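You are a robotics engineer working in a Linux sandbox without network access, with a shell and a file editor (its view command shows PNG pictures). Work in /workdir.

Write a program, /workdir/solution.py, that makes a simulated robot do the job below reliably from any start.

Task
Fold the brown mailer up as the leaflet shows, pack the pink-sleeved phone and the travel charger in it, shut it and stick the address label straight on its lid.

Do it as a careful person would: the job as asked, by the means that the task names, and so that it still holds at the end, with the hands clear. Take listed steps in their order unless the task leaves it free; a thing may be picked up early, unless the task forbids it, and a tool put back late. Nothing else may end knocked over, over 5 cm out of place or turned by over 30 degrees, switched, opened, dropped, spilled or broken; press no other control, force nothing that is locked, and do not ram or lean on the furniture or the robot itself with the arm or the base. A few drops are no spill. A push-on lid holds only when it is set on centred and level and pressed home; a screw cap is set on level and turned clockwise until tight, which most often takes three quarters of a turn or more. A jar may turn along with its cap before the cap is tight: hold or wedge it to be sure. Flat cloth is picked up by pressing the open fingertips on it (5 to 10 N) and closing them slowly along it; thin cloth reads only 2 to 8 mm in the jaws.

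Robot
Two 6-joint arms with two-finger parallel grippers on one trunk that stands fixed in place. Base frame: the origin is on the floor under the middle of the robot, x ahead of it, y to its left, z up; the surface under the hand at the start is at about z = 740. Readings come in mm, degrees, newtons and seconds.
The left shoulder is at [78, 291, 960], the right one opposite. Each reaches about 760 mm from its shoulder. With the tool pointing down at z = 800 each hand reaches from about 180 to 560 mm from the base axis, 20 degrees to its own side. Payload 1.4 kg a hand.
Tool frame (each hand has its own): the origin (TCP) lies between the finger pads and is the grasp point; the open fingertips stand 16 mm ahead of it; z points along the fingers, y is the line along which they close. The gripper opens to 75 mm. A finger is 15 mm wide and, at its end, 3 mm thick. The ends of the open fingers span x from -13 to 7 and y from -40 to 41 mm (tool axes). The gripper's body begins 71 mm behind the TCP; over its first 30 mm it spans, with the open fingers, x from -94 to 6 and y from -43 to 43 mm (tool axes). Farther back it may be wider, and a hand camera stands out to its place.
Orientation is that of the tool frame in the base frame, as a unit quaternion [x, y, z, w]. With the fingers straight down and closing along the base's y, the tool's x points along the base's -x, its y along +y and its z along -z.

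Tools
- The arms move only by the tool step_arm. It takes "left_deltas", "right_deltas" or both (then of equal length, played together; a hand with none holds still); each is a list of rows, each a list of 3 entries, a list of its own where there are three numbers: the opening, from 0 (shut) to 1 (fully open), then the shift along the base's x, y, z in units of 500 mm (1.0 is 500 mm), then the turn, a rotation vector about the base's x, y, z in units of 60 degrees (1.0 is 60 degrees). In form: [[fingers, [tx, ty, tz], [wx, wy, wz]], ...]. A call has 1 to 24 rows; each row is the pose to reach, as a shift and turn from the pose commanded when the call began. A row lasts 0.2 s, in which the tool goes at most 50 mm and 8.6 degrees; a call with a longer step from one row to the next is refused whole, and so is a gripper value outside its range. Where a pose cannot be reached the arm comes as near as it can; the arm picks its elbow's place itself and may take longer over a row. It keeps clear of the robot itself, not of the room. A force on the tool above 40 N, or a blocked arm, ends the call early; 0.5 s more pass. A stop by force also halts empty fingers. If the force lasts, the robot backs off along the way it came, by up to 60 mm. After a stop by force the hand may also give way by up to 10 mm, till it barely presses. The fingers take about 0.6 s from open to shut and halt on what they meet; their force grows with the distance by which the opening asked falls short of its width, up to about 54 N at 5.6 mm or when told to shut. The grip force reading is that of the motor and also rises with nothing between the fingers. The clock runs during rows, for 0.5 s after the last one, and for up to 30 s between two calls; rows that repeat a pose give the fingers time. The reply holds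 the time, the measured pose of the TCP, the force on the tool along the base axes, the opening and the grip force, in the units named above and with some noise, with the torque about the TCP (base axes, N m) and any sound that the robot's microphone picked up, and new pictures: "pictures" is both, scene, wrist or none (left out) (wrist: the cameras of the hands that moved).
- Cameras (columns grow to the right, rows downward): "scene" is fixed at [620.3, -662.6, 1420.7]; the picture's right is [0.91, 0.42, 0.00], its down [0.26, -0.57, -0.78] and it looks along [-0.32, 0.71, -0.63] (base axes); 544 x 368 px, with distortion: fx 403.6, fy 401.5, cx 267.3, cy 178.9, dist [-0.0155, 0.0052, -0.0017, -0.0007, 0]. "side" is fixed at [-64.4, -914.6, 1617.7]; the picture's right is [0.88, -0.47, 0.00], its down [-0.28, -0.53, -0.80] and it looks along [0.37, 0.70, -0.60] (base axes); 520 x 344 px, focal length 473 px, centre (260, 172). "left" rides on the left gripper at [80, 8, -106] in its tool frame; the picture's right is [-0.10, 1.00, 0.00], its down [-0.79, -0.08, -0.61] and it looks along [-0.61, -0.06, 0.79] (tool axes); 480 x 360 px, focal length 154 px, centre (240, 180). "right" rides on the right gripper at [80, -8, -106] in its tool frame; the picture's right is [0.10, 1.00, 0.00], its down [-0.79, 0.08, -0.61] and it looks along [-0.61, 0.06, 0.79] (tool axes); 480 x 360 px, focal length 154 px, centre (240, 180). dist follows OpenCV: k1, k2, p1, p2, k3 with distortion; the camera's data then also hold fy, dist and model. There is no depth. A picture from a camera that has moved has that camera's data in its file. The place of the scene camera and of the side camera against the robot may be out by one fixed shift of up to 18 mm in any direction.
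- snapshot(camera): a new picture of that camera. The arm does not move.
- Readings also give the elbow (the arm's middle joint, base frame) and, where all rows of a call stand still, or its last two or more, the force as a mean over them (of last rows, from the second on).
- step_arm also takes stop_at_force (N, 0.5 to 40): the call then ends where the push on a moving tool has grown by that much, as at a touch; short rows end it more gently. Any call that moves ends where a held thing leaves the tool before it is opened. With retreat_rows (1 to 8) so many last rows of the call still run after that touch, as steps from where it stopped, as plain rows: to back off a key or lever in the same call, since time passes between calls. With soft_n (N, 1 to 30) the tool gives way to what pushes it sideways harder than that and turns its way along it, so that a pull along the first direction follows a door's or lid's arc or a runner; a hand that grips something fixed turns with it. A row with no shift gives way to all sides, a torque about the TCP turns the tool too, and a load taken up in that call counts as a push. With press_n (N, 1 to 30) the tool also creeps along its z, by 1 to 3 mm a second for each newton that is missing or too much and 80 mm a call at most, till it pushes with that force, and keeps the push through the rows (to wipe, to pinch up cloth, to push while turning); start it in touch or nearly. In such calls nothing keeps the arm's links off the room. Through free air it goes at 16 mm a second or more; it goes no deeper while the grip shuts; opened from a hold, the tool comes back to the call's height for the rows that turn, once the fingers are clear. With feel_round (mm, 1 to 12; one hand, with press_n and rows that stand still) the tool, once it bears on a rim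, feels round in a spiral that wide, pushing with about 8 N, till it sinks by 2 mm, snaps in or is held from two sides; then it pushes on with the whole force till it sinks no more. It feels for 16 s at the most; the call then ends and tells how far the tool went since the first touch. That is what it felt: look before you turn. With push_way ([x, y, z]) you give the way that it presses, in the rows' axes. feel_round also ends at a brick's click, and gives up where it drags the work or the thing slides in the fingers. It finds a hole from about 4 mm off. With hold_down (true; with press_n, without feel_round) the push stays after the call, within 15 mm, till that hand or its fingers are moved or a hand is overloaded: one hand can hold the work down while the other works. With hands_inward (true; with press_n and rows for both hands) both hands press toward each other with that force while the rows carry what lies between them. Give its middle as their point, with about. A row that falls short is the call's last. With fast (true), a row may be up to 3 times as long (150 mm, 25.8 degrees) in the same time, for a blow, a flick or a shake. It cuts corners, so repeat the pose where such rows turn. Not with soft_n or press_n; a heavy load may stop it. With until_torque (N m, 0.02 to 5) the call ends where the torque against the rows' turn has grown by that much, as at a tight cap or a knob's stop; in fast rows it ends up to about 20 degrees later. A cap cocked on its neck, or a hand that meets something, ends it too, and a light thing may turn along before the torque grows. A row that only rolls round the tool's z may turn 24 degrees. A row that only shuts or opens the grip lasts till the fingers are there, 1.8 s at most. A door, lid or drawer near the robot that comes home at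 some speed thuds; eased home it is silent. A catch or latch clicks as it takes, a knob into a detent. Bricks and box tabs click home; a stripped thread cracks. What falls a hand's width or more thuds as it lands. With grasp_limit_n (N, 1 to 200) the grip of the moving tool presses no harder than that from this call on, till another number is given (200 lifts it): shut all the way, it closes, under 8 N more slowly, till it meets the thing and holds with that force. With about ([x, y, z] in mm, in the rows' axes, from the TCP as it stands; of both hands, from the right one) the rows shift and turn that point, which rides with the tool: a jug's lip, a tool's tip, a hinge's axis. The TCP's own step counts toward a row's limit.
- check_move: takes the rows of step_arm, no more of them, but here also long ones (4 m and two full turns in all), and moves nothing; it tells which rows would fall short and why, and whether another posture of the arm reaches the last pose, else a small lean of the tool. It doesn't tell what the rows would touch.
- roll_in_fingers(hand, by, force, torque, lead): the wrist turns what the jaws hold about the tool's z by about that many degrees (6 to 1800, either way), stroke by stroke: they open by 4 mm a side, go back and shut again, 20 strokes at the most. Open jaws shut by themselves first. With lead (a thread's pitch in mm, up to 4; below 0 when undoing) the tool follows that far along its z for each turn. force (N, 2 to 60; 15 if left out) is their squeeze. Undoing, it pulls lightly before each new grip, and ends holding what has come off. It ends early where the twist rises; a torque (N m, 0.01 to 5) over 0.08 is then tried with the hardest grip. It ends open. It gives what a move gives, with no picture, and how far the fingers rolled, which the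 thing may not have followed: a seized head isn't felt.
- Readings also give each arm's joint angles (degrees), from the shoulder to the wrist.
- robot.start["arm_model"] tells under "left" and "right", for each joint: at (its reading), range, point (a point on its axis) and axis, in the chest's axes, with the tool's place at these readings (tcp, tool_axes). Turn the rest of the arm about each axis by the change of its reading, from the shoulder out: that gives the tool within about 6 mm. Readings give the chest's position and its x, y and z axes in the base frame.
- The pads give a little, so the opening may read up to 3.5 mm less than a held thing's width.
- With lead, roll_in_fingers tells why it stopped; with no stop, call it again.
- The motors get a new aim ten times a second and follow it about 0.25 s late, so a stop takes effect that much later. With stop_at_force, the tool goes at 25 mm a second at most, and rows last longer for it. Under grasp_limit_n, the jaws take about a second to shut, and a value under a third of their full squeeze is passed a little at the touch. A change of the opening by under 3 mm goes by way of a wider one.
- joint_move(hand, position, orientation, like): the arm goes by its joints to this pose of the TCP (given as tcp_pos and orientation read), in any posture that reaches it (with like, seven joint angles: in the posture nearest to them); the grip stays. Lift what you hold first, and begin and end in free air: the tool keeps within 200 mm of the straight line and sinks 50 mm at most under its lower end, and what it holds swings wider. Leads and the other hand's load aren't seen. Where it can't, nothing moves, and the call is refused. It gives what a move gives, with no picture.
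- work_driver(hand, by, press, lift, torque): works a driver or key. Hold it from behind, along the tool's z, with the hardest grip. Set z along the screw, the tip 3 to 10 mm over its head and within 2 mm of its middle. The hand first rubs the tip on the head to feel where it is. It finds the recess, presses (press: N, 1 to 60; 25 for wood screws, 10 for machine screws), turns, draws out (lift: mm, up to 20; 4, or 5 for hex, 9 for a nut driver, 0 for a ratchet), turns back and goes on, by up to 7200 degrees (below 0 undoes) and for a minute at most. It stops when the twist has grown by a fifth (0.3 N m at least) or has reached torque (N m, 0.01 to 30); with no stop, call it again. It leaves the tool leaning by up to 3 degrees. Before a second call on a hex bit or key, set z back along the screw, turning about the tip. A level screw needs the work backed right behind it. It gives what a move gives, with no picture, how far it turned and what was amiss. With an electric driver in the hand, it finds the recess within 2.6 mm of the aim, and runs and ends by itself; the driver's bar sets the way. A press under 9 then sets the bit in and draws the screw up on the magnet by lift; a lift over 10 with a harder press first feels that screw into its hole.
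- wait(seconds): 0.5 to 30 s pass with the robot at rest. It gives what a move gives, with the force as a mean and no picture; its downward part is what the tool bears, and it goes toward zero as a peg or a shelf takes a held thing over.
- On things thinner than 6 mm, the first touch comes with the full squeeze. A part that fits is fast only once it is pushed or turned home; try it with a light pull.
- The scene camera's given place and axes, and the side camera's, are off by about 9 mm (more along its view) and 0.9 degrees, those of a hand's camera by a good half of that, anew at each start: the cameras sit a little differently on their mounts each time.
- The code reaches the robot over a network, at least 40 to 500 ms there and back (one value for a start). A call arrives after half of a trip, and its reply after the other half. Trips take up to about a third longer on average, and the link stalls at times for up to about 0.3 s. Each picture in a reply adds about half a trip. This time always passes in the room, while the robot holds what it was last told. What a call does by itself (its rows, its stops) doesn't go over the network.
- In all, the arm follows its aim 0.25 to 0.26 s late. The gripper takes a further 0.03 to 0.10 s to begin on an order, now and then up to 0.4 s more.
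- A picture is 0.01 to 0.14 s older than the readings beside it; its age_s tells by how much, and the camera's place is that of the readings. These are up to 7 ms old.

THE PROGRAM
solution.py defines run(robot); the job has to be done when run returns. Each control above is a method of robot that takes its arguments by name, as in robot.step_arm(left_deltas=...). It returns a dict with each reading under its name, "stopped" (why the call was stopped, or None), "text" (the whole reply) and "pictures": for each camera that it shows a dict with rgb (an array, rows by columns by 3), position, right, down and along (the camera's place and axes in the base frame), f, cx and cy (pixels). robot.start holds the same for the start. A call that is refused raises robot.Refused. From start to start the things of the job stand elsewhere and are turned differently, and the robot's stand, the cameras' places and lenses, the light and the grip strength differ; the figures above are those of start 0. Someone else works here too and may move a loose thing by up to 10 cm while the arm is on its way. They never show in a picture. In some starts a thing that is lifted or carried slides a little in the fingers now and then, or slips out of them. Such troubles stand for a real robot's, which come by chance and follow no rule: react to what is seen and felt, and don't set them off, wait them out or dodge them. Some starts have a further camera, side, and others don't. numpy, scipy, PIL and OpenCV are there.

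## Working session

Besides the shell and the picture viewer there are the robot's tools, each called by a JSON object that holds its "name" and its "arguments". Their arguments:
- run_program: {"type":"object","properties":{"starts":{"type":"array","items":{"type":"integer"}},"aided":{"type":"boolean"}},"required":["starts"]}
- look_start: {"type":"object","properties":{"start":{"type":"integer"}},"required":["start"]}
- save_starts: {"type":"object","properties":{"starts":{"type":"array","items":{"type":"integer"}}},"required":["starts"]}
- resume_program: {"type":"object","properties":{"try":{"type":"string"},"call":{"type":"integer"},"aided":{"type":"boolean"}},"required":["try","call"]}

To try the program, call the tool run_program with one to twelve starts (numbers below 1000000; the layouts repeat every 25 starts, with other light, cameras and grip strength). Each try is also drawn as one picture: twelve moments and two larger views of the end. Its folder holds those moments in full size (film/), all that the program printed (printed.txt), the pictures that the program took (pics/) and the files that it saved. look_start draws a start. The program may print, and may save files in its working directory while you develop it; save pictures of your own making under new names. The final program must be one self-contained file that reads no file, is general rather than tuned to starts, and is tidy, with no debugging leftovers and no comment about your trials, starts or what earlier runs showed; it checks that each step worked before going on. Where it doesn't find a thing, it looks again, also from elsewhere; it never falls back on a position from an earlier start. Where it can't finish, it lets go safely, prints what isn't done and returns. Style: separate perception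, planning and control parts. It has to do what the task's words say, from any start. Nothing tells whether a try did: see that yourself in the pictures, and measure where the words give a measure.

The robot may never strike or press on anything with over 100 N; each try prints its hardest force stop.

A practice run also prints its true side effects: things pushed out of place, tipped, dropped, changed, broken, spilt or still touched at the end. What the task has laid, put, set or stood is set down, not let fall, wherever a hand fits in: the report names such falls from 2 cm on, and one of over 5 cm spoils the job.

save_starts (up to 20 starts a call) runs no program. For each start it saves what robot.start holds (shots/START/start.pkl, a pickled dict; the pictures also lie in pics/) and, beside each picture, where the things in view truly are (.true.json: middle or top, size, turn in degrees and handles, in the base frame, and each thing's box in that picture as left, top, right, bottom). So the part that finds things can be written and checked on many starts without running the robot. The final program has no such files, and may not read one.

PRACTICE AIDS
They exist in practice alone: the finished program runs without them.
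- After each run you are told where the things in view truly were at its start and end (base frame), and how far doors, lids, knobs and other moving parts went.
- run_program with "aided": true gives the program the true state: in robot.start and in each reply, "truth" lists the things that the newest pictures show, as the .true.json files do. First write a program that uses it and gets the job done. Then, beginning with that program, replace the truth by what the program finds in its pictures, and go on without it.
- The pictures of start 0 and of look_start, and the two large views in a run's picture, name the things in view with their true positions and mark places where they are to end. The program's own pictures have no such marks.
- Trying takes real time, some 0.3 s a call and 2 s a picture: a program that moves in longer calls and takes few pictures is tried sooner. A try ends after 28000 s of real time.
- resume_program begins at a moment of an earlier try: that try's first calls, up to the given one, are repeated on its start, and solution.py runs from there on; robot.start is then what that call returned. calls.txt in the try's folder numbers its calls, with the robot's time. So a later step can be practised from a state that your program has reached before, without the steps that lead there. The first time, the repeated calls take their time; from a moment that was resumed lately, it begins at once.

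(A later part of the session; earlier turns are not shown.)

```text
truly, at the start (base frame, mm): brown mailer middle [420.0, -90.0, 741.0], turned -86.0 degrees; pink-sleeved phone middle [322.0, 374.0, 748.0], turned -86.0 degrees; brown mailer inside top [424.0, -90.0, 743.0], turned -86.0 degrees; travel charger middle [453.0, 190.0, 749.0], turned -63.0 degrees; address label middle [322.0, -439.0, 815.0], turned -91.0 degrees; brown mailer front wall middle [335.0, -96.0, 741.0], turned to 0.0 degrees (shut 90.0, open 0.0); brown mailer right front ear middle [344.0, -215.0, 741.0], turned to -0.0 degrees (shut 90.0, open 0.0); brown mailer left inner wall middle [408.0, 101.0, 741.0], turned to 0.0 degrees (shut 90.0, open 0.0); brown mailer left front ear middle [329.0, 24.0, 741.0], turned to -0.0 degrees (shut 90.0, open 0.0); brown mailer left wall top middle [410.0, 69.0, 741.0], turned to 0.0 degrees (shut 90.0, open 0.0); brown mailer left outer wall middle [412.0, 37.0, 741.0], turned to -0.0 degrees (shut 90.0, open 0.0); brown mailer right outer wall middle [428.0, -218.0, 741.0], turned to -0.0 degrees (shut 90.0, open 0.0); brown mailer right wall top middle [430.0, -250.0, 741.0], turned to 0.0 degrees (shut 90.0, open 0.0); brown mailer right inner wall middle [432.0, -282.0, 741.0], turned to 0.0 degrees (shut 90.0, open 0.0); brown mailer back wall middle [506.0, -85.0, 741.0], turned to -0.0 degrees (shut 90.0, open 0.0); brown mailer left back ear middle [497.0, 35.0, 741.0], turned to 0.0 degrees (shut 90.0, open 0.0)
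truly, at the end (base frame, mm): brown mailer middle [397.0, 17.0, 741.0], turned -88.0 degrees; pink-sleeved phone middle [396.0, 19.0, 751.0], turned -88.0 degrees; brown mailer inside top [401.0, 17.0, 743.0], turned -88.0 degrees; travel charger middle [395.0, 21.0, 769.0], turned -87.0 degrees; address label middle [400.0, -5.0, 799.0], turned -88.0 degrees; brown mailer left wall top middle [394.0, 112.0, 800.0], turned to 83.9 degrees (shut 90.0, open 0.0); brown mailer right wall top middle [401.0, -78.0, 800.0], turned to 84.6 degrees (shut 90.0, open 0.0); brown mailer right front ear middle [369.0, -79.0, 770.0], turned to 89.5 degrees (shut 90.0, open 0.0); brown mailer left outer wall middle [393.0, 116.0, 771.0], turned to 89.5 degrees (shut 90.0, open 0.0); brown mailer left front ear middle [362.0, 111.0, 770.0], turned to 89.5 degrees (shut 90.0, open 0.0); brown mailer right outer wall middle [401.0, -81.0, 771.0], turned to 89.5 degrees (shut 90.0, open 0.0); brown mailer left inner wall middle [394.0, 109.0, 772.0], turned to 95.3 degrees (shut 90.0, open 0.0); brown mailer left lid wing middle [394.0, 104.0, 776.0], turned to 91.6 degrees (shut 90.0, open 0.0); brown mailer right inner wall middle [401.0, -74.0, 772.0], turned to 94.6 degrees (shut 90.0, open 0.0); brown mailer right lid wing middle [401.0, -68.0, 776.0], turned to 93.1 degrees (shut 90.0, open 0.0); brown mailer left back ear middle [424.0, 114.0, 769.0], turned to 89.5 degrees (shut 90.0, open 0.0)
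truly, parts that move: brown mailer front wall turns from 90 (shut) to 0 (open) degrees: 0 at the start, 0 to 158.8 on the way, 89 at the end; brown mailer right front ear turns from 90 (shut) to 0 (open) degrees: -0 at the start, -70.7 to 172 on the way, 89.5 at the end; brown mailer left inner wall turns from 90 (shut) to 0 (open) degrees: 0 at the start, 0 to 110.2 on the way, 95.3 at the end; brown mailer left front ear turns from 90 (shut) to 0 (open) degrees: -0 at the start, -70.7 to 172 on the way, 89.5 at the end; brown mailer left wall top turns from 90 (shut) to 0 (open) degrees: 0 at the start, 0 to 99 on the way, 83.9 at the end; brown mailer left outer wall turns from 90 (shut) to 0 (open) degrees: -0 at the start, -0.2 to 90.5 on the way, 89.5 at the end; brown mailer right outer wall turns from 90 (shut) to 0 (open) degrees: -0 at the start, -3.6 to 90.5 on the way, 89.5 at the end; brown mailer right wall top turns from 90 (shut) to 0 (open) degrees: 0 at the start, 0 to 98.7 on the way, 84.6 at the end
The mailer is folded, packed, shut and labelled.

start 115: the program ran to its end; ended at 1234 s after 536 calls; force stops 0; side effects: none; picture: runs/090_start115/film.png
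truly, at the start (base frame, mm): brown mailer middle [425.0, 5.0, 741.0], turned -84.0 degrees; pink-sleeved phone middle [405.0, 371.0, 748.0], turned -124.0 degrees; brown mailer inside top [429.0, 6.0, 743.0], turned -84.0 degrees; travel charger middle [519.0, 326.0, 749.0], turned -158.0 degrees; address label middle [362.0, -276.0, 815.0], turned -114.0 degrees; brown mailer right front ear middle [354.0, -123.0, 741.0], turned to -0.0 degrees (shut 90.0, open 0.0); brown mailer front wall middle [340.0, -4.0, 741.0], turned to 0.0 degrees (shut 90.0, open 0.0); brown mailer right outer wall middle [439.0, -121.0, 741.0], turned to -0.0 degrees (shut 90.0, open 0.0); brown mailer right wall top middle [443.0, -154.0, 741.0], turned to 0.0 degrees (shut 90.0, open 0.0); brown mailer right inner wall middle [446.0, -185.0, 741.0], turned to 0.0 degrees (shut 90.0, open 0.0); brown mailer left front ear middle [328.0, 115.0, 741.0], turned to -0.0 degrees (shut 90.0, open 0.0); label feeder middle [401.0, -293.0, 777.0], turned -114.0 degrees; brown mailer right back ear middle [522.0, -104.0, 741.0], turned to 0.0 degrees (shut 90.0, open 0.0); brown mailer left inner wall middle [403.0, 196.0, 741.0], turned to 0.0 degrees (shut 90.0, open 0.0); brown mailer left wall top middle [407.0, 164.0, 741.0], turned to 0.0 degrees (shut 90.0, open 0.0); brown mailer left outer wall middle [410.0, 132.0, 741.0], turned to -0.0 degrees (shut 90.0, open 0.0)
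truly, at the end (base frame, mm): brown mailer middle [414.0, 18.0, 741.0], turned -89.0 degrees; pink-sleeved phone middle [412.0, 21.0, 751.0], turned 92.0 degrees; brown mailer inside top [418.0, 18.0, 743.0], turned -89.0 degrees; travel charger middle [414.0, 21.0, 769.0], turned 92.0 degrees; address label middle [415.0, -2.0, 799.0], turned -89.0 degrees; brown mailer left wall top middle [412.0, 113.0, 800.0], turned to 84.1 degrees (shut 90.0, open 0.0); brown mailer right wall top middle [415.0, -77.0, 800.0], turned to 84.5 degrees (shut 90.0, open 0.0); label feeder middle [401.0, -293.0, 777.0], turned -114.0 degrees; brown mailer left front ear middle [379.0, 112.0, 770.0], turned to 89.5 degrees (shut 90.0, open 0.0); brown mailer left outer wall middle [412.0, 116.0, 771.0], turned to 89.5 degrees (shut 90.0, open 0.0); brown mailer right front ear middle [383.0, -78.0, 770.0], turned to 89.5 degrees (shut 90.0, open 0.0); brown mailer left inner wall middle [412.0, 109.0, 772.0], turned to 95.2 degrees (shut 90.0, open 0.0); brown mailer right outer wall middle [415.0, -81.0, 771.0], turned to 89.5 degrees (shut 90.0, open 0.0); brown mailer left lid wing middle [412.0, 104.0, 776.0], turned to 91.8 degrees (shut 90.0, open 0.0); brown mailer right inner wall middle [415.0, -73.0, 772.0], turned to 94.8 degrees (shut 90.0, open 0.0); brown mailer right lid wing middle [415.0, -68.0, 776.0], turned to 91.8 degrees (shut 90.0, open 0.0)
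truly, parts that move: brown mailer right front ear turns from 90 (shut) to 0 (open) degrees: -0 at the start, -60.3 to 172 on the way, 89.5 at the end; brown mailer front wall turns from 90 (shut) to 0 (open) degrees: 0 at the start, 0 to 155.8 on the way, 88.4 at the end; brown mailer right outer wall turns from 90 (shut) to 0 (open) degrees: -0 at the start, -4.6 to 90.4 on the way, 89.5 at the end; brown mailer right wall top turns from 90 (shut) to 0 (open) degrees: 0 at the start, 0 to 98.7 on the way, 84.5 at the end; brown mailer right inner wall turns from 90 (shut) to 0 (open) degrees: 0 at the start, 0 to 110.1 on the way, 94.8 at the end; brown mailer left front ear turns from 90 (shut) to 0 (open) degrees: -0 at the start, -60.3 to 171.9 on the way, 89.5 at the end; brown mailer right back ear turns from 90 (shut) to 0 (open) degrees: 0 at the start, -33.1 to 172 on the way, 89.5 at the end; brown mailer left inner wall turns from 90 (shut) to 0 (open) degrees: 0 at the start, 0 to 111.6 on the way, 95.2 at the end
The mailer is folded, packed, shut and labelled.

start 117: the program ran to its end; ended at 1226 s after 544 calls; force stops 0; side effects: none; picture: runs/090_start117/film.png
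truly, at the start (base frame, mm): brown mailer middle [378.0, 92.0, 741.0], turned -89.0 degrees; pink-sleeved phone middle [335.0, 391.0, 748.0], turned 88.0 degrees; brown mailer inside top [382.0, 92.0, 743.0], turned -89.0 degrees; travel charger middle [476.0, 354.0, 749.0], turned 65.0 degrees; address label middle [330.0, -287.0, 815.0], turned -82.0 degrees; brown mailer right front ear middle [296.0, -29.0, 741.0], turned to -0.0 degrees (shut 90.0, open 0.0); brown mailer left front ear middle [292.0, 210.0, 741.0], turned to -0.0 degrees (shut 90.0, open 0.0); brown mailer front wall middle [293.0, 91.0, 741.0], turned to -0.0 degrees (shut 90.0, open 0.0); brown mailer left inner wall middle [375.0, 284.0, 741.0], turned to 0.0 degrees (shut 90.0, open 0.0); brown mailer right outer wall middle [380.0, -35.0, 741.0], turned to -0.0 degrees (shut 90.0, open 0.0); brown mailer left wall top middle [375.0, 252.0, 741.0], turned to 0.0 degrees (shut 90.0, open 0.0); brown mailer right wall top middle [381.0, -68.0, 741.0], turned to 0.0 degrees (shut 90.0, open 0.0); brown mailer left outer wall middle [376.0, 220.0, 741.0], turned to -0.0 degrees (shut 90.0, open 0.0); brown mailer right inner wall middle [381.0, -100.0, 741.0], turned to 0.0 degrees (shut 90.0, open 0.0); brown mailer right back ear middle [464.0, -26.0, 741.0], turned to 0.0 degrees (shut 90.0, open 0.0); brown mailer left back ear middle [460.0, 213.0, 741.0], turned to 0.0 degrees (shut 90.0, open 0.0)
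truly, at the end (base frame, mm): brown mailer middle [388.0, 15.0, 741.0], turned -90.0 degrees; pink-sleeved phone middle [385.0, 18.0, 751.0], turned 90.0 degrees; travel charger middle [387.0, 18.0, 769.0], turned 89.0 degrees; address label middle [389.0, -9.0, 799.0], turned -90.0 degrees; label feeder middle [372.0, -280.0, 777.0], turned -82.0 degrees; brown mailer right wall top middle [389.0, -81.0, 800.0], turned to 84.0 degrees (shut 90.0, open 0.0); brown mailer left wall top middle [388.0, 110.0, 800.0], turned to 85.0 degrees (shut 90.0, open 0.0); brown mailer right front ear middle [357.0, -81.0, 770.0], turned to 89.5 degrees (shut 90.0, open 0.0); brown mailer right outer wall middle [389.0, -84.0, 771.0], turned to 89.5 degrees (shut 90.0, open 0.0); brown mailer left front ear middle [356.0, 110.0, 770.0], turned to 89.5 degrees (shut 90.0, open 0.0); brown mailer left outer wall middle [388.0, 113.0, 771.0], turned to 89.5 degrees (shut 90.0, open 0.0); brown mailer right inner wall middle [389.0, -77.0, 772.0], turned to 95.2 degrees (shut 90.0, open 0.0); brown mailer right lid wing middle [389.0, -72.0, 776.0], turned to 91.1 degrees (shut 90.0, open 0.0); brown mailer left inner wall middle [388.0, 106.0, 772.0], turned to 94.2 degrees (shut 90.0, open 0.0); brown mailer left lid wing middle [388.0, 101.0, 776.0], turned to 91.4 degrees (shut 90.0, open 0.0); brown mailer left back ear middle [419.0, 110.0, 769.0], turned to 89.5 degrees (shut 90.0, open 0.0)
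truly, parts that move: brown mailer right front ear turns from 90 (shut) to 0 (open) degrees: -0 at the start, -66.4 to 172 on the way, 89.5 at the end; brown mailer left front ear turns from 90 (shut) to 0 (open) degrees: -0 at the start, -66.4 to 172 on the way, 89.5 at the end; brown mailer front wall turns from 90 (shut) to 0 (open) degrees: -0 at the start, -0 to 158.1 on the way, 89 at the end; brown mailer left inner wall turns from 90 (shut) to 0 (open) degrees: 0 at the start, 0 to 110.8 on the way, 94.2 at the end; brown mailer right outer wall turns from 90 (shut) to 0 (open) degrees: -0 at the start, -4.3 to 90.4 on the way, 89.5 at the end; brown mailer left wall top turns from 90 (shut) to 0 (open) degrees: 0 at the start, 0 to 98.7 on the way, 85 at the end; brown mailer right wall top turns from 90 (shut) to 0 (open) degrees: 0 at the start, 0 to 97.9 on the way, 84 at the end; brown mailer left outer wall turns from 90 (shut) to 0 (open) degrees: -0 at the start, -0.2 to 90.4 on the way, 89.5 at the end
The mailer is folded, packed, shut and labelled.

start 118: the program ran to its end; ended at 1164 s after 520 calls; force stops 0; side effects: none; picture: runs/090_start118/film.png
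truly, at the start (base frame, mm): brown mailer middle [475.0, -107.0, 741.0], turned -48.0 degrees; pink-sleeved phone middle [353.0, 182.0, 748.0], turned 115.0 degrees; brown mailer inside top [478.0, -104.0, 743.0], turned -48.0 degrees; travel charger middle [462.0, 147.0, 749.0], turned 81.0 degrees; address label middle [402.0, -392.0, 815.0], turned -121.0 degrees; brown mailer left inner wall middle [347.0, 36.0, 741.0], turned to 0.0 degrees (shut 90.0, open 0.0); brown mailer left wall top middle [368.0, 13.0, 741.0], turned to 0.0 degrees (shut 90.0, open 0.0); brown mailer left outer wall middle [390.0, -12.0, 741.0], turned to -0.0 degrees (shut 90.0, open 0.0); brown mailer left back ear middle [458.0, 39.0, 741.0], turned to 0.0 degrees (shut 90.0, open 0.0); brown mailer left front ear middle [332.0, -73.0, 741.0], turned to -0.0 degrees (shut 90.0, open 0.0); brown mailer front wall middle [411.0, -163.0, 741.0], turned to 0.0 degrees (shut 90.0, open 0.0); brown mailer left lid wing middle [530.0, 87.0, 741.0], turned to 0.0 degrees (shut 90.0, open 0.0); brown mailer back wall middle [539.0, -50.0, 741.0], turned to -0.0 degrees (shut 90.0, open 0.0); brown mailer right front ear middle [492.0, -252.0, 741.0], turned to -0.0 degrees (shut 90.0, open 0.0); brown mailer lid middle [601.0, 6.0, 741.0], turned to -0.0 degrees (shut 90.0, open 0.0); label feeder middle [439.0, -414.0, 777.0], turned -121.0 degrees
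truly, at the end (base frame, mm): brown mailer middle [393.0, 25.0, 741.0], turned -88.0 degrees; pink-sleeved phone middle [390.0, 26.0, 751.0], turned 91.0 degrees; brown mailer inside top [397.0, 25.0, 743.0], turned -88.0 degrees; travel charger middle [393.0, 23.0, 769.0], turned 92.0 degrees; address label middle [391.0, 9.0, 799.0], turned -88.0 degrees; brown mailer left wall top middle [391.0, 120.0, 800.0], turned to 84.8 degrees (shut 90.0, open 0.0); brown mailer right wall top middle [396.0, -70.0, 800.0], turned to 84.6 degrees (shut 90.0, open 0.0); brown mailer left front ear middle [359.0, 119.0, 770.0], turned to 89.5 degrees (shut 90.0, open 0.0); brown mailer left outer wall middle [391.0, 124.0, 771.0], turned to 89.5 degrees (shut 90.0, open 0.0); brown mailer right front ear middle [364.0, -71.0, 770.0], turned to 89.5 degrees (shut 90.0, open 0.0); brown mailer right outer wall middle [396.0, -73.0, 771.0], turned to 89.5 degrees (shut 90.0, open 0.0); brown mailer left inner wall middle [391.0, 117.0, 772.0], turned to 94.5 degrees (shut 90.0, open 0.0); brown mailer left lid wing middle [391.0, 112.0, 776.0], turned to 90.5 degrees (shut 90.0, open 0.0); brown mailer right inner wall middle [396.0, -66.0, 772.0], turned to 94.6 degrees (shut 90.0, open 0.0); brown mailer right lid wing middle [396.0, -61.0, 776.0], turned to 92.2 degrees (shut 90.0, open 0.0); brown mailer left back ear middle [422.0, 121.0, 769.0], turned to 89.5 degrees (shut 90.0, open 0.0)
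truly, parts that move: brown mailer left inner wall turns from 90 (shut) to 0 (open) degrees: 0 at the start, 0 to 111.1 on the way, 94.5 at the end; brown mailer left wall top turns from 90 (shut) to 0 (open) degrees: 0 at the start, 0 to 97.9 on the way, 84.8 at the end; brown mailer left outer wall turns from 90 (shut) to 0 (open) degrees: -0 at the start, -0.2 to 90.4 on the way, 89.5 at the end; brown mailer left back ear turns from 90 (shut) to 0 (open) degrees: 0 at the start, -36.8 to 172 on the way, 89.5 at the end; brown mailer left front ear turns from 90 (shut) to 0 (open) degrees: -0 at the start, -69.7 to 172 on the way, 89.5 at the end; brown mailer front wall turns from 90 (shut) to 0 (open) degrees: 0 at the start, 0 to 158.5 on the way, 88.9 at the end; brown mailer left lid wing turns from 90 (shut) to 0 (open) degrees: 0 at the start, 0 to 172 on the way, 90.5 at the end; brown mailer back wall turns from 90 (shut) to 0 (open) degrees: -0 at the start, -0 to 151.4 on the way, 91.3 at the end
The mailer is folded, packed, shut and labelled.

start 119: the program ran to its end; ended at 1382 s after 639 calls; force stops 1, the hardest at 49 N; side effects: post label is still touched; post label does not stay where it was left; picture: runs/090_start119/film.png
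truly, at the start (base frame, mm): brown mailer middle [480.0, 66.0, 741.0], turned -152.0 degrees; pink-sleeved phone middle [331.0, 246.0, 748.0], turned 101.0 degrees; brown mailer inside top [482.0, 62.0, 743.0], turned -152.0 degrees; travel charger middle [452.0, 325.0, 749.0], turned 29.0 degrees; address label middle [294.0, -356.0, 815.0], turned -89.0 degrees; brown mailer right inner wall middle [310.0, -23.0, 741.0], turned to 0.0 degrees (shut 90.0, open 0.0); brown mailer right wall top middle [338.0, -9.0, 741.0], turned to 0.0 degrees (shut 90.0, open 0.0); brown mailer right outer wall middle [367.0, 7.0, 741.0], turned to -0.0 degrees (shut 90.0, open 0.0); brown mailer right front ear middle [335.0, 85.0, 741.0], turned to -0.0 degrees (shut 90.0, open 0.0); brown mailer right back ear middle [413.0, -64.0, 741.0], turned to 0.0 degrees (shut 90.0, open 0.0); brown mailer front wall middle [440.0, 141.0, 741.0], turned to 0.0 degrees (shut 90.0, open 0.0); brown mailer right lid wing middle [463.0, -135.0, 741.0], turned to 0.0 degrees (shut 90.0, open 0.0); brown mailer back wall middle [520.0, -10.0, 741.0], turned to -0.0 degrees (shut 90.0, open 0.0); brown mailer left front ear middle [547.0, 196.0, 741.0], turned to -0.0 degrees (shut 90.0, open 0.0); label feeder middle [337.0, -355.0, 777.0], turned -89.0 degrees; brown mailer lid middle [559.0, -84.0, 741.0], turned to -0.0 degrees (shut 90.0, open 0.0)
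truly, at the end (base frame, mm): brown mailer middle [393.0, 14.0, 741.0], turned -88.0 degrees; pink-sleeved phone middle [392.0, 13.0, 751.0], turned 91.0 degrees; brown mailer inside top [397.0, 14.0, 743.0], turned -88.0 degrees; travel charger middle [388.0, 29.0, 769.0], turned -88.0 degrees; address label middle [354.0, -164.0, 858.0], turned -171.0 degrees; brown mailer left wall top middle [391.0, 109.0, 800.0], turned to 84.9 degrees (shut 90.0, open 0.0); brown mailer right wall top middle [396.0, -81.0, 800.0], turned to 84.1 degrees (shut 90.0, open 0.0); brown mailer right front ear middle [364.0, -82.0, 769.0], turned to 89.5 degrees (shut 90.0, open 0.0); brown mailer left outer wall middle [390.0, 113.0, 771.0], turned to 89.5 degrees (shut 90.0, open 0.0); brown mailer left front ear middle [359.0, 108.0, 769.0], turned to 89.5 degrees (shut 90.0, open 0.0); brown mailer right outer wall middle [396.0, -84.0, 771.0], turned to 89.5 degrees (shut 90.0, open 0.0); brown mailer left inner wall middle [391.0, 105.0, 772.0], turned to 94.4 degrees (shut 90.0, open 0.0); brown mailer left lid wing middle [392.0, 100.0, 776.0], turned to 92.3 degrees (shut 90.0, open 0.0); brown mailer right inner wall middle [396.0, -77.0, 772.0], turned to 95.2 degrees (shut 90.0, open 0.0); brown mailer right lid wing middle [397.0, -72.0, 776.0], turned to 92.0 degrees (shut 90.0, open 0.0); brown mailer left back ear middle [422.0, 110.0, 769.0], turned to 89.5 degrees (shut 90.0, open 0.0)
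truly, parts that move: brown mailer right inner wall turns from 90 (shut) to 0 (open) degrees: 0 at the start, 0 to 110.9 on the way, 95.2 at the end; brown mailer right wall top turns from 90 (shut) to 0 (open) degrees: 0 at the start, 0 to 92.5 on the way, 84.1 at the end; brown mailer right outer wall turns from 90 (shut) to 0 (open) degrees: -0 at the start, -2.8 to 90.5 on the way, 89.5 at the end; brown mailer right front ear turns from 90 (shut) to 0 (open) degrees: -0 at the start, -61.8 to 172 on the way, 89.5 at the end; brown mailer right back ear turns from 90 (shut) to 0 (open) degrees: 0 at the start, -34.8 to 172 on the way, 89.5 at the end; brown mailer front wall turns from 90 (shut) to 0 (open) degrees: 0 at the start, 0 to 156.4 on the way, 89.4 at the end; brown mailer right lid wing turns from 90 (shut) to 0 (open) degrees: 0 at the start, -9.7 to 172 on the way, 92 at the end; brown mailer back wall turns from 90 (shut) to 0 (open) degrees: -0 at the start, -0 to 150.6 on the way, 90.3 at the end
trying again: stopped in row 4 (right hand): the force on the tool passed its limit at 49 N (the readings are from after the stop); the commanded pose is now the measured one
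trying again: the label is nowhere to be seen
could not lay the label on the lid: the label is not on the lid
trying again: the label is nowhere to be seen
trying again: the label is nowhere to be seen
could not lay the label on the lid: the label is not on the lid
Not done: lay the label on the lid; press the label down.

start 120: the program ran to its end; ended at 1378 s after 616 calls; force stops 0; side effects: none; picture: runs/090_start120/film.png
truly, at the start (base frame, mm): brown mailer middle [459.0, -73.0, 741.0], turned -74.0 degrees; pink-sleeved phone middle [631.0, 177.0, 748.0], turned 47.0 degrees; brown mailer inside top [463.0, -72.0, 743.0], turned -74.0 degrees; travel charger middle [497.0, 285.0, 749.0], turned -159.0 degrees; address label middle [415.0, -405.0, 815.0], turned -89.0 degrees; brown mailer left inner wall middle [406.0, 111.0, 741.0], turned to 0.0 degrees (shut 90.0, open 0.0); brown mailer left front ear middle [345.0, 19.0, 741.0], turned to -0.0 degrees (shut 90.0, open 0.0); brown mailer left wall top middle [415.0, 81.0, 741.0], turned to 0.0 degrees (shut 90.0, open 0.0); brown mailer left outer wall middle [424.0, 50.0, 741.0], turned to -0.0 degrees (shut 90.0, open 0.0); brown mailer front wall middle [377.0, -97.0, 741.0], turned to 0.0 degrees (shut 90.0, open 0.0); brown mailer left back ear middle [507.0, 66.0, 741.0], turned to 0.0 degrees (shut 90.0, open 0.0); brown mailer right front ear middle [412.0, -211.0, 741.0], turned to -0.0 degrees (shut 90.0, open 0.0); brown mailer right outer wall middle [495.0, -195.0, 741.0], turned to -0.0 degrees (shut 90.0, open 0.0); brown mailer right wall top middle [504.0, -226.0, 741.0], turned to 0.0 degrees (shut 90.0, open 0.0); brown mailer back wall middle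 [542.0, -49.0, 741.0], turned to -0.0 degrees (shut 90.0, open 0.0); brown mailer left lid wing middle [593.0, 79.0, 741.0], turned to 0.0 degrees (shut 90.0, open 0.0)
truly, at the end (base frame, mm): brown mailer middle [393.0, 26.0, 741.0], turned -88.0 degrees; pink-sleeved phone middle [391.0, 27.0, 751.0], turned -89.0 degrees; brown mailer inside top [397.0, 27.0, 743.0], turned -88.0 degrees; travel charger middle [393.0, 28.0, 769.0], turned 92.0 degrees; address label middle [397.0, 7.0, 799.0], turned -89.0 degrees; brown mailer right wall top middle [396.0, -69.0, 800.0], turned to 84.5 degrees (shut 90.0, open 0.0); brown mailer left wall top middle [390.0, 122.0, 800.0], turned to 84.3 degrees (shut 90.0, open 0.0); brown mailer right front ear middle [363.0, -70.0, 770.0], turned to 89.5 degrees (shut 90.0, open 0.0); brown mailer left front ear middle [358.0, 121.0, 770.0], turned to 89.5 degrees (shut 90.0, open 0.0); brown mailer right outer wall middle [396.0, -72.0, 771.0], turned to 89.5 degrees (shut 90.0, open 0.0); brown mailer left outer wall middle [390.0, 125.0, 771.0], turned to 89.5 degrees (shut 90.0, open 0.0); brown mailer right inner wall middle [396.0, -65.0, 772.0], turned to 94.8 degrees (shut 90.0, open 0.0); brown mailer left inner wall middle [390.0, 118.0, 772.0], turned to 94.9 degrees (shut 90.0, open 0.0); brown mailer right lid wing middle [396.0, -60.0, 776.0], turned to 91.1 degrees (shut 90.0, open 0.0); brown mailer left lid wing middle [391.0, 113.0, 776.0], turned to 90.3 degrees (shut 90.0, open 0.0); brown mailer left back ear middle [421.0, 122.0, 769.0], turned to 89.5 degrees (shut 90.0, open 0.0)
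truly, parts that move: brown mailer left inner wall turns from 90 (shut) to 0 (open) degrees: 0 at the start, -0.3 to 111.6 on the way, 94.9 at the end; brown mailer left front ear turns from 90 (shut) to 0 (open) degrees: -0 at the start, -56.7 to 172 on the way, 89.5 at the end; brown mailer left wall top turns from 90 (shut) to 0 (open) degrees: 0 at the start, 0 to 98.3 on the way, 84.3 at the end; brown mailer left outer wall turns from 90 (shut) to 0 (open) degrees: -0 at the start, -0.2 to 90.4 on the way, 89.5 at the end; brown mailer front wall turns from 90 (shut) to 0 (open) degrees: 0 at the start, -0.1 to 154.5 on the way, 88.8 at the end; brown mailer left back ear turns from 90 (shut) to 0 (open) degrees: 0 at the start, -45.6 to 171.8 on the way, 89.5 at the end; brown mailer right front ear turns from 90 (shut) to 0 (open) degrees: -0 at the start, -56.8 to 172 on the way, 89.5 at the end; brown mailer right outer wall turns from 90 (shut) to 0 (open) degrees: -0 at the start, -7.9 to 90.4 on the way, 89.5 at the end
trying again: the finger did not stay on the flap's edge
trying again: the finger did not stay on the flap's edge
trying again: the finger did not stay on the flap's edge
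trying again: the finger did not stay on the flap's edge
The mailer is folded, packed, shut and labelled.

start 124: the program ran to its end; ended at 1197 s after 539 calls; force stops 0; side effects: none; picture: runs/090_start124/film.png
truly, at the start (base frame, mm): brown mailer middle [478.0, -124.0, 741.0], turned -32.0 degrees; pink-sleeved phone middle [321.0, 112.0, 748.0], turned 109.0 degrees; brown mailer inside top [480.0, -121.0, 743.0], turned -32.0 degrees; travel charger middle [489.0, 174.0, 749.0], turned 164.0 degrees; address label middle [308.0, -375.0, 815.0], turned -118.0 degrees; brown mailer left inner wall middle [316.0, -22.0, 741.0], turned to 0.0 degrees (shut 90.0, open 0.0); brown mailer left wall top middle [343.0, -39.0, 741.0], turned to 0.0 degrees (shut 90.0, open 0.0); brown mailer left outer wall middle [370.0, -56.0, 741.0], turned to -0.0 degrees (shut 90.0, open 0.0); brown mailer left back ear middle [421.0, 11.0, 741.0], turned to 0.0 degrees (shut 90.0, open 0.0); brown mailer left front ear middle [332.0, -132.0, 741.0], turned to -0.0 degrees (shut 90.0, open 0.0); brown mailer left lid wing middle [477.0, 78.0, 741.0], turned to 0.0 degrees (shut 90.0, open 0.0); brown mailer front wall middle [433.0, -196.0, 741.0], turned to 0.0 degrees (shut 90.0, open 0.0); label feeder middle [346.0, -395.0, 777.0], turned -118.0 degrees; brown mailer back wall middle [523.0, -52.0, 741.0], turned to -0.0 degrees (shut 90.0, open 0.0); brown mailer lid middle [568.0, 19.0, 741.0], turned to -0.0 degrees (shut 90.0, open 0.0); brown mailer right front ear middle [535.0, -259.0, 741.0], turned to -0.0 degrees (shut 90.0, open 0.0)
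truly, at the end (base frame, mm): brown mailer middle [409.0, 28.0, 741.0], turned -87.0 degrees; pink-sleeved phone middle [407.0, 29.0, 751.0], turned 93.0 degrees; brown mailer inside top [413.0, 29.0, 743.0], turned -87.0 degrees; address label middle [411.0, 12.0, 799.0], turned -87.0 degrees; brown mailer left wall top middle [405.0, 123.0, 800.0], turned to 84.0 degrees (shut 90.0, open 0.0); brown mailer right wall top middle [414.0, -67.0, 800.0], turned to 84.9 degrees (shut 90.0, open 0.0); brown mailer left front ear middle [373.0, 122.0, 770.0], turned to 89.5 degrees (shut 90.0, open 0.0); brown mailer left outer wall middle [405.0, 127.0, 771.0], turned to 89.5 degrees (shut 90.0, open 0.0); brown mailer right front ear middle [382.0, -68.0, 770.0], turned to 89.5 degrees (shut 90.0, open 0.0); brown mailer right outer wall middle [414.0, -70.0, 771.0], turned to 89.5 degrees (shut 90.0, open 0.0); brown mailer left inner wall middle [405.0, 120.0, 772.0], turned to 95.3 degrees (shut 90.0, open 0.0); brown mailer left lid wing middle [406.0, 115.0, 776.0], turned to 91.2 degrees (shut 90.0, open 0.0); brown mailer right inner wall middle [413.0, -63.0, 772.0], turned to 94.3 degrees (shut 90.0, open 0.0); brown mailer right lid wing middle [413.0, -58.0, 776.0], turned to 91.5 degrees (shut 90.0, open 0.0); brown mailer left back ear middle [436.0, 125.0, 769.0], turned to 89.5 degrees (shut 90.0, open 0.0); brown mailer right back ear middle [445.0, -65.0, 769.0], turned to 89.5 degrees (shut 90.0, open 0.0)
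truly, parts that move: brown mailer left inner wall turns from 90 (shut) to 0 (open) degrees: 0 at the start, 0 to 112 on the way, 95.3 at the end; brown mailer left wall top turns from 90 (shut) to 0 (open) degrees: 0 at the start, 0 to 93.5 on the way, 84 at the end; brown mailer left outer wall turns from 90 (shut) to 0 (open) degrees: -0 at the start, -0.2 to 90.5 on the way, 89.5 at the end; brown mailer left back ear turns from 90 (shut) to 0 (open) degrees: 0 at the start, -28.4 to 172 on the way, 89.5 at the end; brown mailer left front ear turns from 90 (shut) to 0 (open) degrees: -0 at the start, -73.6 to 172 on the way, 89.5 at the end; brown mailer left lid wing turns from 90 (shut) to 0 (open) degrees: 0 at the start, 0 to 172 on the way, 91.2 at the end; brown mailer front wall turns from 90 (shut) to 0 (open) degrees: 0 at the start, 0 to 159.8 on the way, 89 at the end; brown mailer back wall turns from 90 (shut) to 0 (open) degrees: -0 at the start, -0 to 149 on the way, 91.3 at the end
The mailer is folded, packed, shut and labelled.
```

```bash
cd /workdir && ls runs | tail -15 && wc -l src/* solution.py && cat runs/090_start119/printed.txt && tail -40 runs/090_start119/calls.txt
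```

```text
089_start41
089_start46
089_start48
090_start100
090_start106
090_start107
090_start111
090_start112
090_start114
090_start115
090_start117
090_start118
090_start119
090_start120
090_start124
    94 src/00_head.py
   127 src/10_model.py
   404 src/20_see.py
   327 src/30_arm.py
   221 src/40_plan.py
   116 src/45_route.py
   204 src/50_bench.py
   598 src/55_moves.py
   297 src/60_job.py
    68 src/ctl0.py
    94 src/dev.py
    13 src/e1.py
    17 src/e2.py
    16 src/e3.py
    17 src/e4.py
    25 src/e5.py
    21 src/e6.py
    16 src/x1.py
    21 src/x10.py
    15 src/x11.py
    24 src/x12.py
    15 src/x13.py
    16 src/x14.py
     8 src/x15.py
     5 src/x16.py
     3 src/x17.py
    11 src/x18.py
     6 src/x19.py
    15 src/x2.py
    10 src/x20.py
    26 src/x21.py
     6 src/x22.py
     4 src/x23.py
    14 src/x24.py
    20 src/x25.py
     2 src/x26.py
    12 src/x3.py
     2 src/x30.py
     2 src/x31.py
     8 src/x32.py
     3 src/x33.py
     7 src/x34.py
     3 src/x35.py
    25 src/x36.py
     6 src/x37.py
     4 src/x38.py
    26 src/x39.py
    17 src/x4.py
    12 src/x40.py
    24 src/x41.py
    19 src/x5.py
     9 src/x6.py
    20 src/x7.py
    21 src/x8.py
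    19 src/x9.py
  2324 solution.py
  5459 total
trying again: stopped in row 4 (right hand): the force on the tool passed its limit at 49 N (the readings are from after the stop); the commanded pose is now the measured one
trying again: the label is nowhere to be seen
could not lay the label on the lid: the label is not on the lid
trying again: the label is nowhere to be seen
trying again: the label is nowhere to be seen
could not lay the label on the lid: the label is not on the lid
Not done: lay the label on the lid; press the label down.
600 1325.7 s step_arm
601 1327.0 s wait
602 1327.3 s snapshot
603 1330.3 s step_arm
604 1331.6 s wait
605 1331.8 s snapshot
606 1335.0 s step_arm
607 1336.2 s wait
608 1336.6 s snapshot
609 1339.8 s step_arm
610 1341.1 s wait
611 1341.3 s snapshot
612 1345.1 s step_arm
613 1346.4 s wait
614 1346.7 s snapshot
615 1349.2 s step_arm
616 1350.6 s step_arm
617 1351.7 s step_arm
618 1353.1 s step_arm
619 1354.7 s step_arm
620 1355.8 s joint_move
621 1356.7 s joint_move
622 1360.5 s step_arm
623 1363.3 s step_arm
624 1364.5 s wait
625 1364.8 s snapshot
626 1365.2 s snapshot
627 1367.1 s step_arm
628 1368.4 s step_arm
629 1369.6 s step_arm
630 1371.0 s step_arm
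631 1372.5 s step_arm
632 1374.1 s step_arm
633 1375.1 s joint_move
634 1376.1 s joint_move
635 1377.8 s step_arm
636 1379.4 s step_arm
637 1380.7 s wait
638 1380.9 s snapshot
639 1381.3 s snapshot
```

```bash
cd /workdir && cat src/40_plan.py
```

```text
# ============================================================================ planning

UPRIGHT = np.array([[0, -1, 0, 0], [-1, 0, 0, 0], [0, 0, -1, 0], [0, 0, 0, 1.0]])
FINGER = 4.0                # half the thickness of the shut fingertips
FACING_ROBOT = -90.0        # the mailer's yaw with its front wall toward the robot
CARRY_HEIGHT = 95.0         # of the fingertips, to take a thing over the walls
SHOULDERS = np.array([(78, 291), (78, -291)])


def stance(side, u, v, z, heading=0.0, pitch=0.0, roll=0.0, finger=0.0):
    """Fingertip pose in the mailer's frame, given as for its right side and mirrored for the left.

    Upright, the fingers point down and close along u, with the camera toward the front. Roll leans
    the hand outward, pitch leans it to the front, heading turns it so that it looks inward.
    The point given lies `finger` mm from the middle toward the outer finger.
    """
    return (shift(side * u, v, z) @ rz(side * heading) @ rx(pitch) @ ry(side * roll)
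            @ shift(-side * finger, 0, 0) @ UPRIGHT)


def label_stance(v, z, gap, lean, heading, pitch):
    """Fingertip pose that leans toward -v and has the tip of its lower finger at (v, z)."""
    return shift(0, v, z) @ rx(lean) @ shift(0, gap / 2, 0) @ stance(1, 0, 0, 0, heading, pitch)


LABEL_TURNS = [(25, 90, 0), (20, 90, 0), (25, -90, 0), (16, 90, 0), (25, -90, -15), (16, -90, -15)]


def turns_of(pose):
    """Heading, pitch and roll (see stance) of a hand turned this way from upright."""
    return Rotation.from_matrix(pose[:3, :3]).as_euler("ZXY", degrees=True)


LOOKOUTS = [(340, 210, 14), (420, 320, 14), (300, 340, 0), (470, 170, 20)]      # x, distance to the side, pitch
CALIBRATION_STANCES = [        # u, v, z, heading, pitch, roll
    (170, 20, 90, 10, -5, 45), (90, 70, 60, -10, -10, 40), (30, -10, 80, 0, 20, 5), (70, -60, 60, 55, 15, 10),
    (120, -20, 70, 85, -15, -10), (100, -90, 70, 35, 20, 35), (130, -40, 120, -15, 10, 0),
]


def work_line(feeder, room=300, ahead=np.inf):
    """The y at which the mailer is folded: in the middle, but with room for a hand between it and the feeder.

    Only that part of the feeder counts which is less than `ahead` from the robot.
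    """
    corners = apply(feeder, rectangle(*FEEDER_SIZE[:2]))
    rim = np.linspace(corners, np.roll(corners, 1, axis=0)).reshape(-1, 3)
    return np.max(rim[rim[:, 0] < ahead, 1] + room, initial=-10)


class Swing:
    """A spot on a panel's outer face (right side of the mailer) as one crease is folded."""

    def __init__(self, panel, x, y, crease, folds=None):
        self.panel, self.spot, self.crease, self.folds = panel, shift(x, y, -CARD / 2), crease, folds or {}

    def frame(self, angle):
        """The spot's frame: y points away from the panel's crease, z the way that it folds."""
        return Mailer((0, 0, 0), {**self.folds, self.crease: angle}).frames(np.eye(4))[self.panel] @ self.spot

    def point(self, angle, out=0.0, behind=0.0):
        return apply(self.frame(angle), (0, out, -behind))

    def behind(self, angle, turns, depth, clear=0.0):
        """Where the shut fingertips are when they reach `depth` past this spot of an edge and bear on the panel."""
        frame, axis = self.frame(angle), -stance(1, 0, 0, 0, *turns)[:3, 2]
        normal = frame[:3, 2]
        axis = unit(axis - min(0, axis @ normal) * normal)
        return frame[:3, 3] - depth * axis - (FINGER + clear) * unit(normal - (normal @ axis) * axis)

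    def force(self, angle, inward, onward):
        return self.frame(angle)[:3, :3] @ (0, -inward, onward)


def rest_angle(fold):
    """Where a crease springs back to after it was folded this far."""
    return max(0.0, 0.56 * (fold - 8))


def sweep(start, end, step=10.0):
    return np.linspace(start, end, int(np.ceil(abs(end - start) / step)) + 1)


SIDE_CREASES = ("outer", "top", "inner")


def side_folds(total):
    """The three creases of a side wall once its inner panel has turned by `total` in all."""
    return np.clip(total - np.array([0, 90, 180]), 0, 90)


def inner_spot(x, y, folds):
    """A spot on the right inner wall, with the side's three creases folded this far."""
    return Swing(("inner", 1), x, y, ("outer", 1), {(name, 1): fold for name, fold in zip(SIDE_CREASES, folds)})


def span_to_wall(tip, outer, roll):
    """The opening at which the outer finger meets the right outer wall while the inner one has its tip here."""
    face = np.outer(np.linspace(0, WALL, 30), (cosd(outer), sind(outer))) + (HALF_U + 2, CARD / 2) - tip[::2]
    across, along = (face @ [[cosd(roll), sind(roll)], [-sind(roll), cosd(roll)]]).T
    return across[along >= min(0, along[-1])].max()


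TUCK_SPOT = 36.0            # how far from its crease the fingertip bears on the tuck flap
LID_MOMENT, TUCK_MOMENT = 200.0, 185.0      # N mm at which these creases give way


def tuck_force(tuck, lid_share, tuck_share):
    """Force along and onto the tuck flap that bends the lid's crease and its own by these shares of their strength."""
    onto = tuck_share * TUCK_MOMENT / TUCK_SPOT
    along = (lid_share * LID_MOMENT - onto * (TUCK_SPOT + LID * cosd(tuck))) / (LID * sind(tuck))
    return np.array([0, np.clip(along, -0.6 * onto, 0.6 * onto), onto])


BLANK_MIDDLE = np.array([0.0, 53.0, 0.0])       # the flat blank turns in the least room about this point
SEATS = np.array([(152, -63, 1, -1), (152, 63, 1, 1), (105, 119, 1, 0.35), (87.5, 224, 0.8, 0.6), (0, -109, 0, -1)])
SEAT_PAIRS = [(0, 1), (0, 2), (0, 3), (1, 4), (2, 4), (3, 4)]


def seat_pose(side, place, seat, out=0.0):
    """Pose of the shut fingertips on the table in a corner of the blank, or this far out of it."""
    x, y, _ = apply(on_table(*place), (*(seat[:2] + out * unit(seat[2:])), 0))
    return on_table(x, y, FACING_ROBOT) @ stance(side, 0, 0, 0, -48, 8)


class Slide:
    """A way for the flat blank, in small stages, past all that must stay put and within both hands' reach.

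    The hands lead the blank in a cage: one fingertip in each of two opposite corners of its outline.
    The right hand stays `margin` clear of the feeder.
    """

    CAGES = [(SEATS[a] * (s, 1, s, 1), SEATS[b] * (-s, 1, -s, 1))[::order]
             for a, b in SEAT_PAIRS for s in (-1, 1) for order in (-1, 1)]

    def __init__(self, table, feeder, start, goal, margin):
        self.danger = ramp(table.room, 30, 0) ** 2
        self.within = [(np.linalg.norm(GRID - shoulder, axis=-1) < 494) & (GRID[..., 0] > max(table.edge + 15, 295))
                       for shoulder in SHOULDERS]
        corners, heel = apply(feeder, rectangle(*FEEDER_SIZE[:2])), 95 * seat_pose(1, start, SEATS[0])[:3, 0]
        self.within[1] &= ~footprint([corners + share * heel for share in (0, 0.5, 1)], margin)
        short = wrap(goal[2] - start[2])
        angles = [short] + [short - np.copysign(360, short)] * int(abs(short) > 130)
        self.places = min((self._way(start, goal, angle) for angle in angles), key=lambda way: way[0])[1]

    def _fits(self, cage, yaw):
        """Where the blank's middle may lie for the hands to reach this cage."""
        tips = [apply(rz(yaw), (*seat[:2], 0) - BLANK_MIDDLE)[:2] for seat in cage]
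        left, right = (np.roll(area, -np.round(tip / CELL).astype(int), (0, 1)) for area, tip in zip(self.within, tips))
        return left & right & (tips[0][1] - tips[1][1] > 170)

    def _way(self, start, goal, angle):
        first, last = (cells(apply(on_table(*place), BLANK_MIDDLE)) for place in (start, goal))
        aside = np.sum(((GRID - GRID[tuple(last)] + (12, 0)) / (70, 200)) ** 2, axis=-1)
        steps = np.array([(i, j) for i in range(-5, 6) for j in range(-5, 6)])
        yaws = start[2] + np.linspace(0, angle, int(max(abs(angle) / 10, np.abs(first - last).max() / 4)) + 2)
        costs = [np.full(aside.shape, 1e6)]
        costs[0][tuple(first)] = 0
        for before, yaw in zip(yaws, yaws[1:]):
            held = np.any([self._fits(cage, before) & self._fits(cage, yaw) for cage in self.CAGES], axis=0)
            risk = cv2.filter2D(self.danger, -1, stencil([o - BLANK_MIDDLE for o in FLAT_BLANK], yaw))
            costs.append(cv2.erode(costs[-1], np.ones((11, 11))) + 1 + aside + 3000 * risk
                         + 10 * cv2.blur(1.0 - held, (7, 7)))
        way = [last]
        for cost in costs[-2::-1]:
            way.append(min(way[-1] + steps, key=lambda cell: cost[tuple(cell)] + 0.004 * np.sum((cell - way[-1]) ** 2)))
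        places = [(*(GRID[tuple(cell)] - apply(rz(yaw), BLANK_MIDDLE)[:2]), yaw) for cell, yaw in zip(way[::-1], yaws)]
        return costs[-1][tuple(last)], np.array([start] + places[1:-1] + [(*goal[:2], yaws[-1])])

    def swept(self, margin):
        """The cells that the blank or a fingertip comes near."""
        tips = [seat_pose(1, place, seat * (side, 1, side, 1), 6) for place in self.places for seat in SEATS for side in (-1, 1)]
        return (footprint([outline for place in self.places for outline in Mailer(place).outlines()], margin)
                | footprint([apply(tip, rectangle(4, 4)) for tip in tips], margin + 24))

    def first_stroke(self):
        """The cage in which the blank gets farthest, and the places that it passes."""
        def stages(cage):
            fits = [self._fits(cage, p[2])[tuple(cells(apply(on_table(*p), BLANK_MIDDLE)))] for p in self.places]
            return (fits + [False]).index(False)

        cage = max(self.CAGES, key=stages)
        return cage, self.places[:stages(cage)]


def stations(table, feeder):
    """The mailer's place for each part of the work: where the hands reach it and have room."""
    line = work_line(feeder)
    x = next((x for x in (400, 392, 385) if table.room[paint(Mailer((x, line, -80)).outlines()) > 0].min() > 12), 378)
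    y = max(min(line, 45), line - 53)
    return {"front": (max(x, table.edge + 78), line, -80), "back": (min(x, 388), line, -100),
            "ears": (400 - max(0, y - 50) / 15, y, -90 + np.clip((y - 45) / 8, 0, 9)),
            "sides": (400, max(line, work_line(feeder, 322, 430)), -90), "packing": (400, 20, -65), "lid": (404, 20, -90)}


def grasps(kind, leans=((5, 0),)):
    """Fingertip poses, in a thing's own frame, that take it across its width from either end."""
    return [rz(end) @ stance(-1, 0, 0, kind.size[2] - 11, 90, pitch, roll) for pitch, roll in leans for end in (0, 180)]


LEANS = sorted(((pitch, roll) for pitch in (5, 20, 35, 50) for roll in (0, -12, 12, -24, 24)), key=lambda l: l[0] + 3 * abs(l[1]))


def parking_places(table, taken, thing):
    """Places clear of the `taken` cells where the left hand can leave a thing, the handiest first."""
    free = ((table.room > 16) & (GRID[..., 0] > table.edge + 12) & ~taken).astype(np.float32)
    span = np.linalg.norm(GRID - SHOULDERS[0], axis=-1)
    cost = (np.abs(span - 350) + 0.3 * np.abs(GRID[..., 1] - thing.place[1]) + 2 * np.maximum(90 - table.room, 0)
            + 3 * np.maximum(GRID[..., 1] + 130 - table.left, 0))
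    places = []
    for yaw in range(-180, 0, 15):
        crowded = 1 - cv2.filter2D(free, -1, stencil([rectangle(thing.kind.size[0] + 8, 84)], yaw))
        total = cost + 5000 * crowded + 1e4 * (GRID[..., 1] < 100)
        places.append((total.min() + abs(yaw + 135) / 3, (*GRID[np.unravel_index(total.argmin(), total.shape)], yaw)))
    return [place for _, place in sorted(places)]


def footprint(polygons, margin):
    return cv2.distanceTransform((paint(polygons) == 0).astype(np.uint8), cv2.DIST_L2, 5) * CELL <= margin
```

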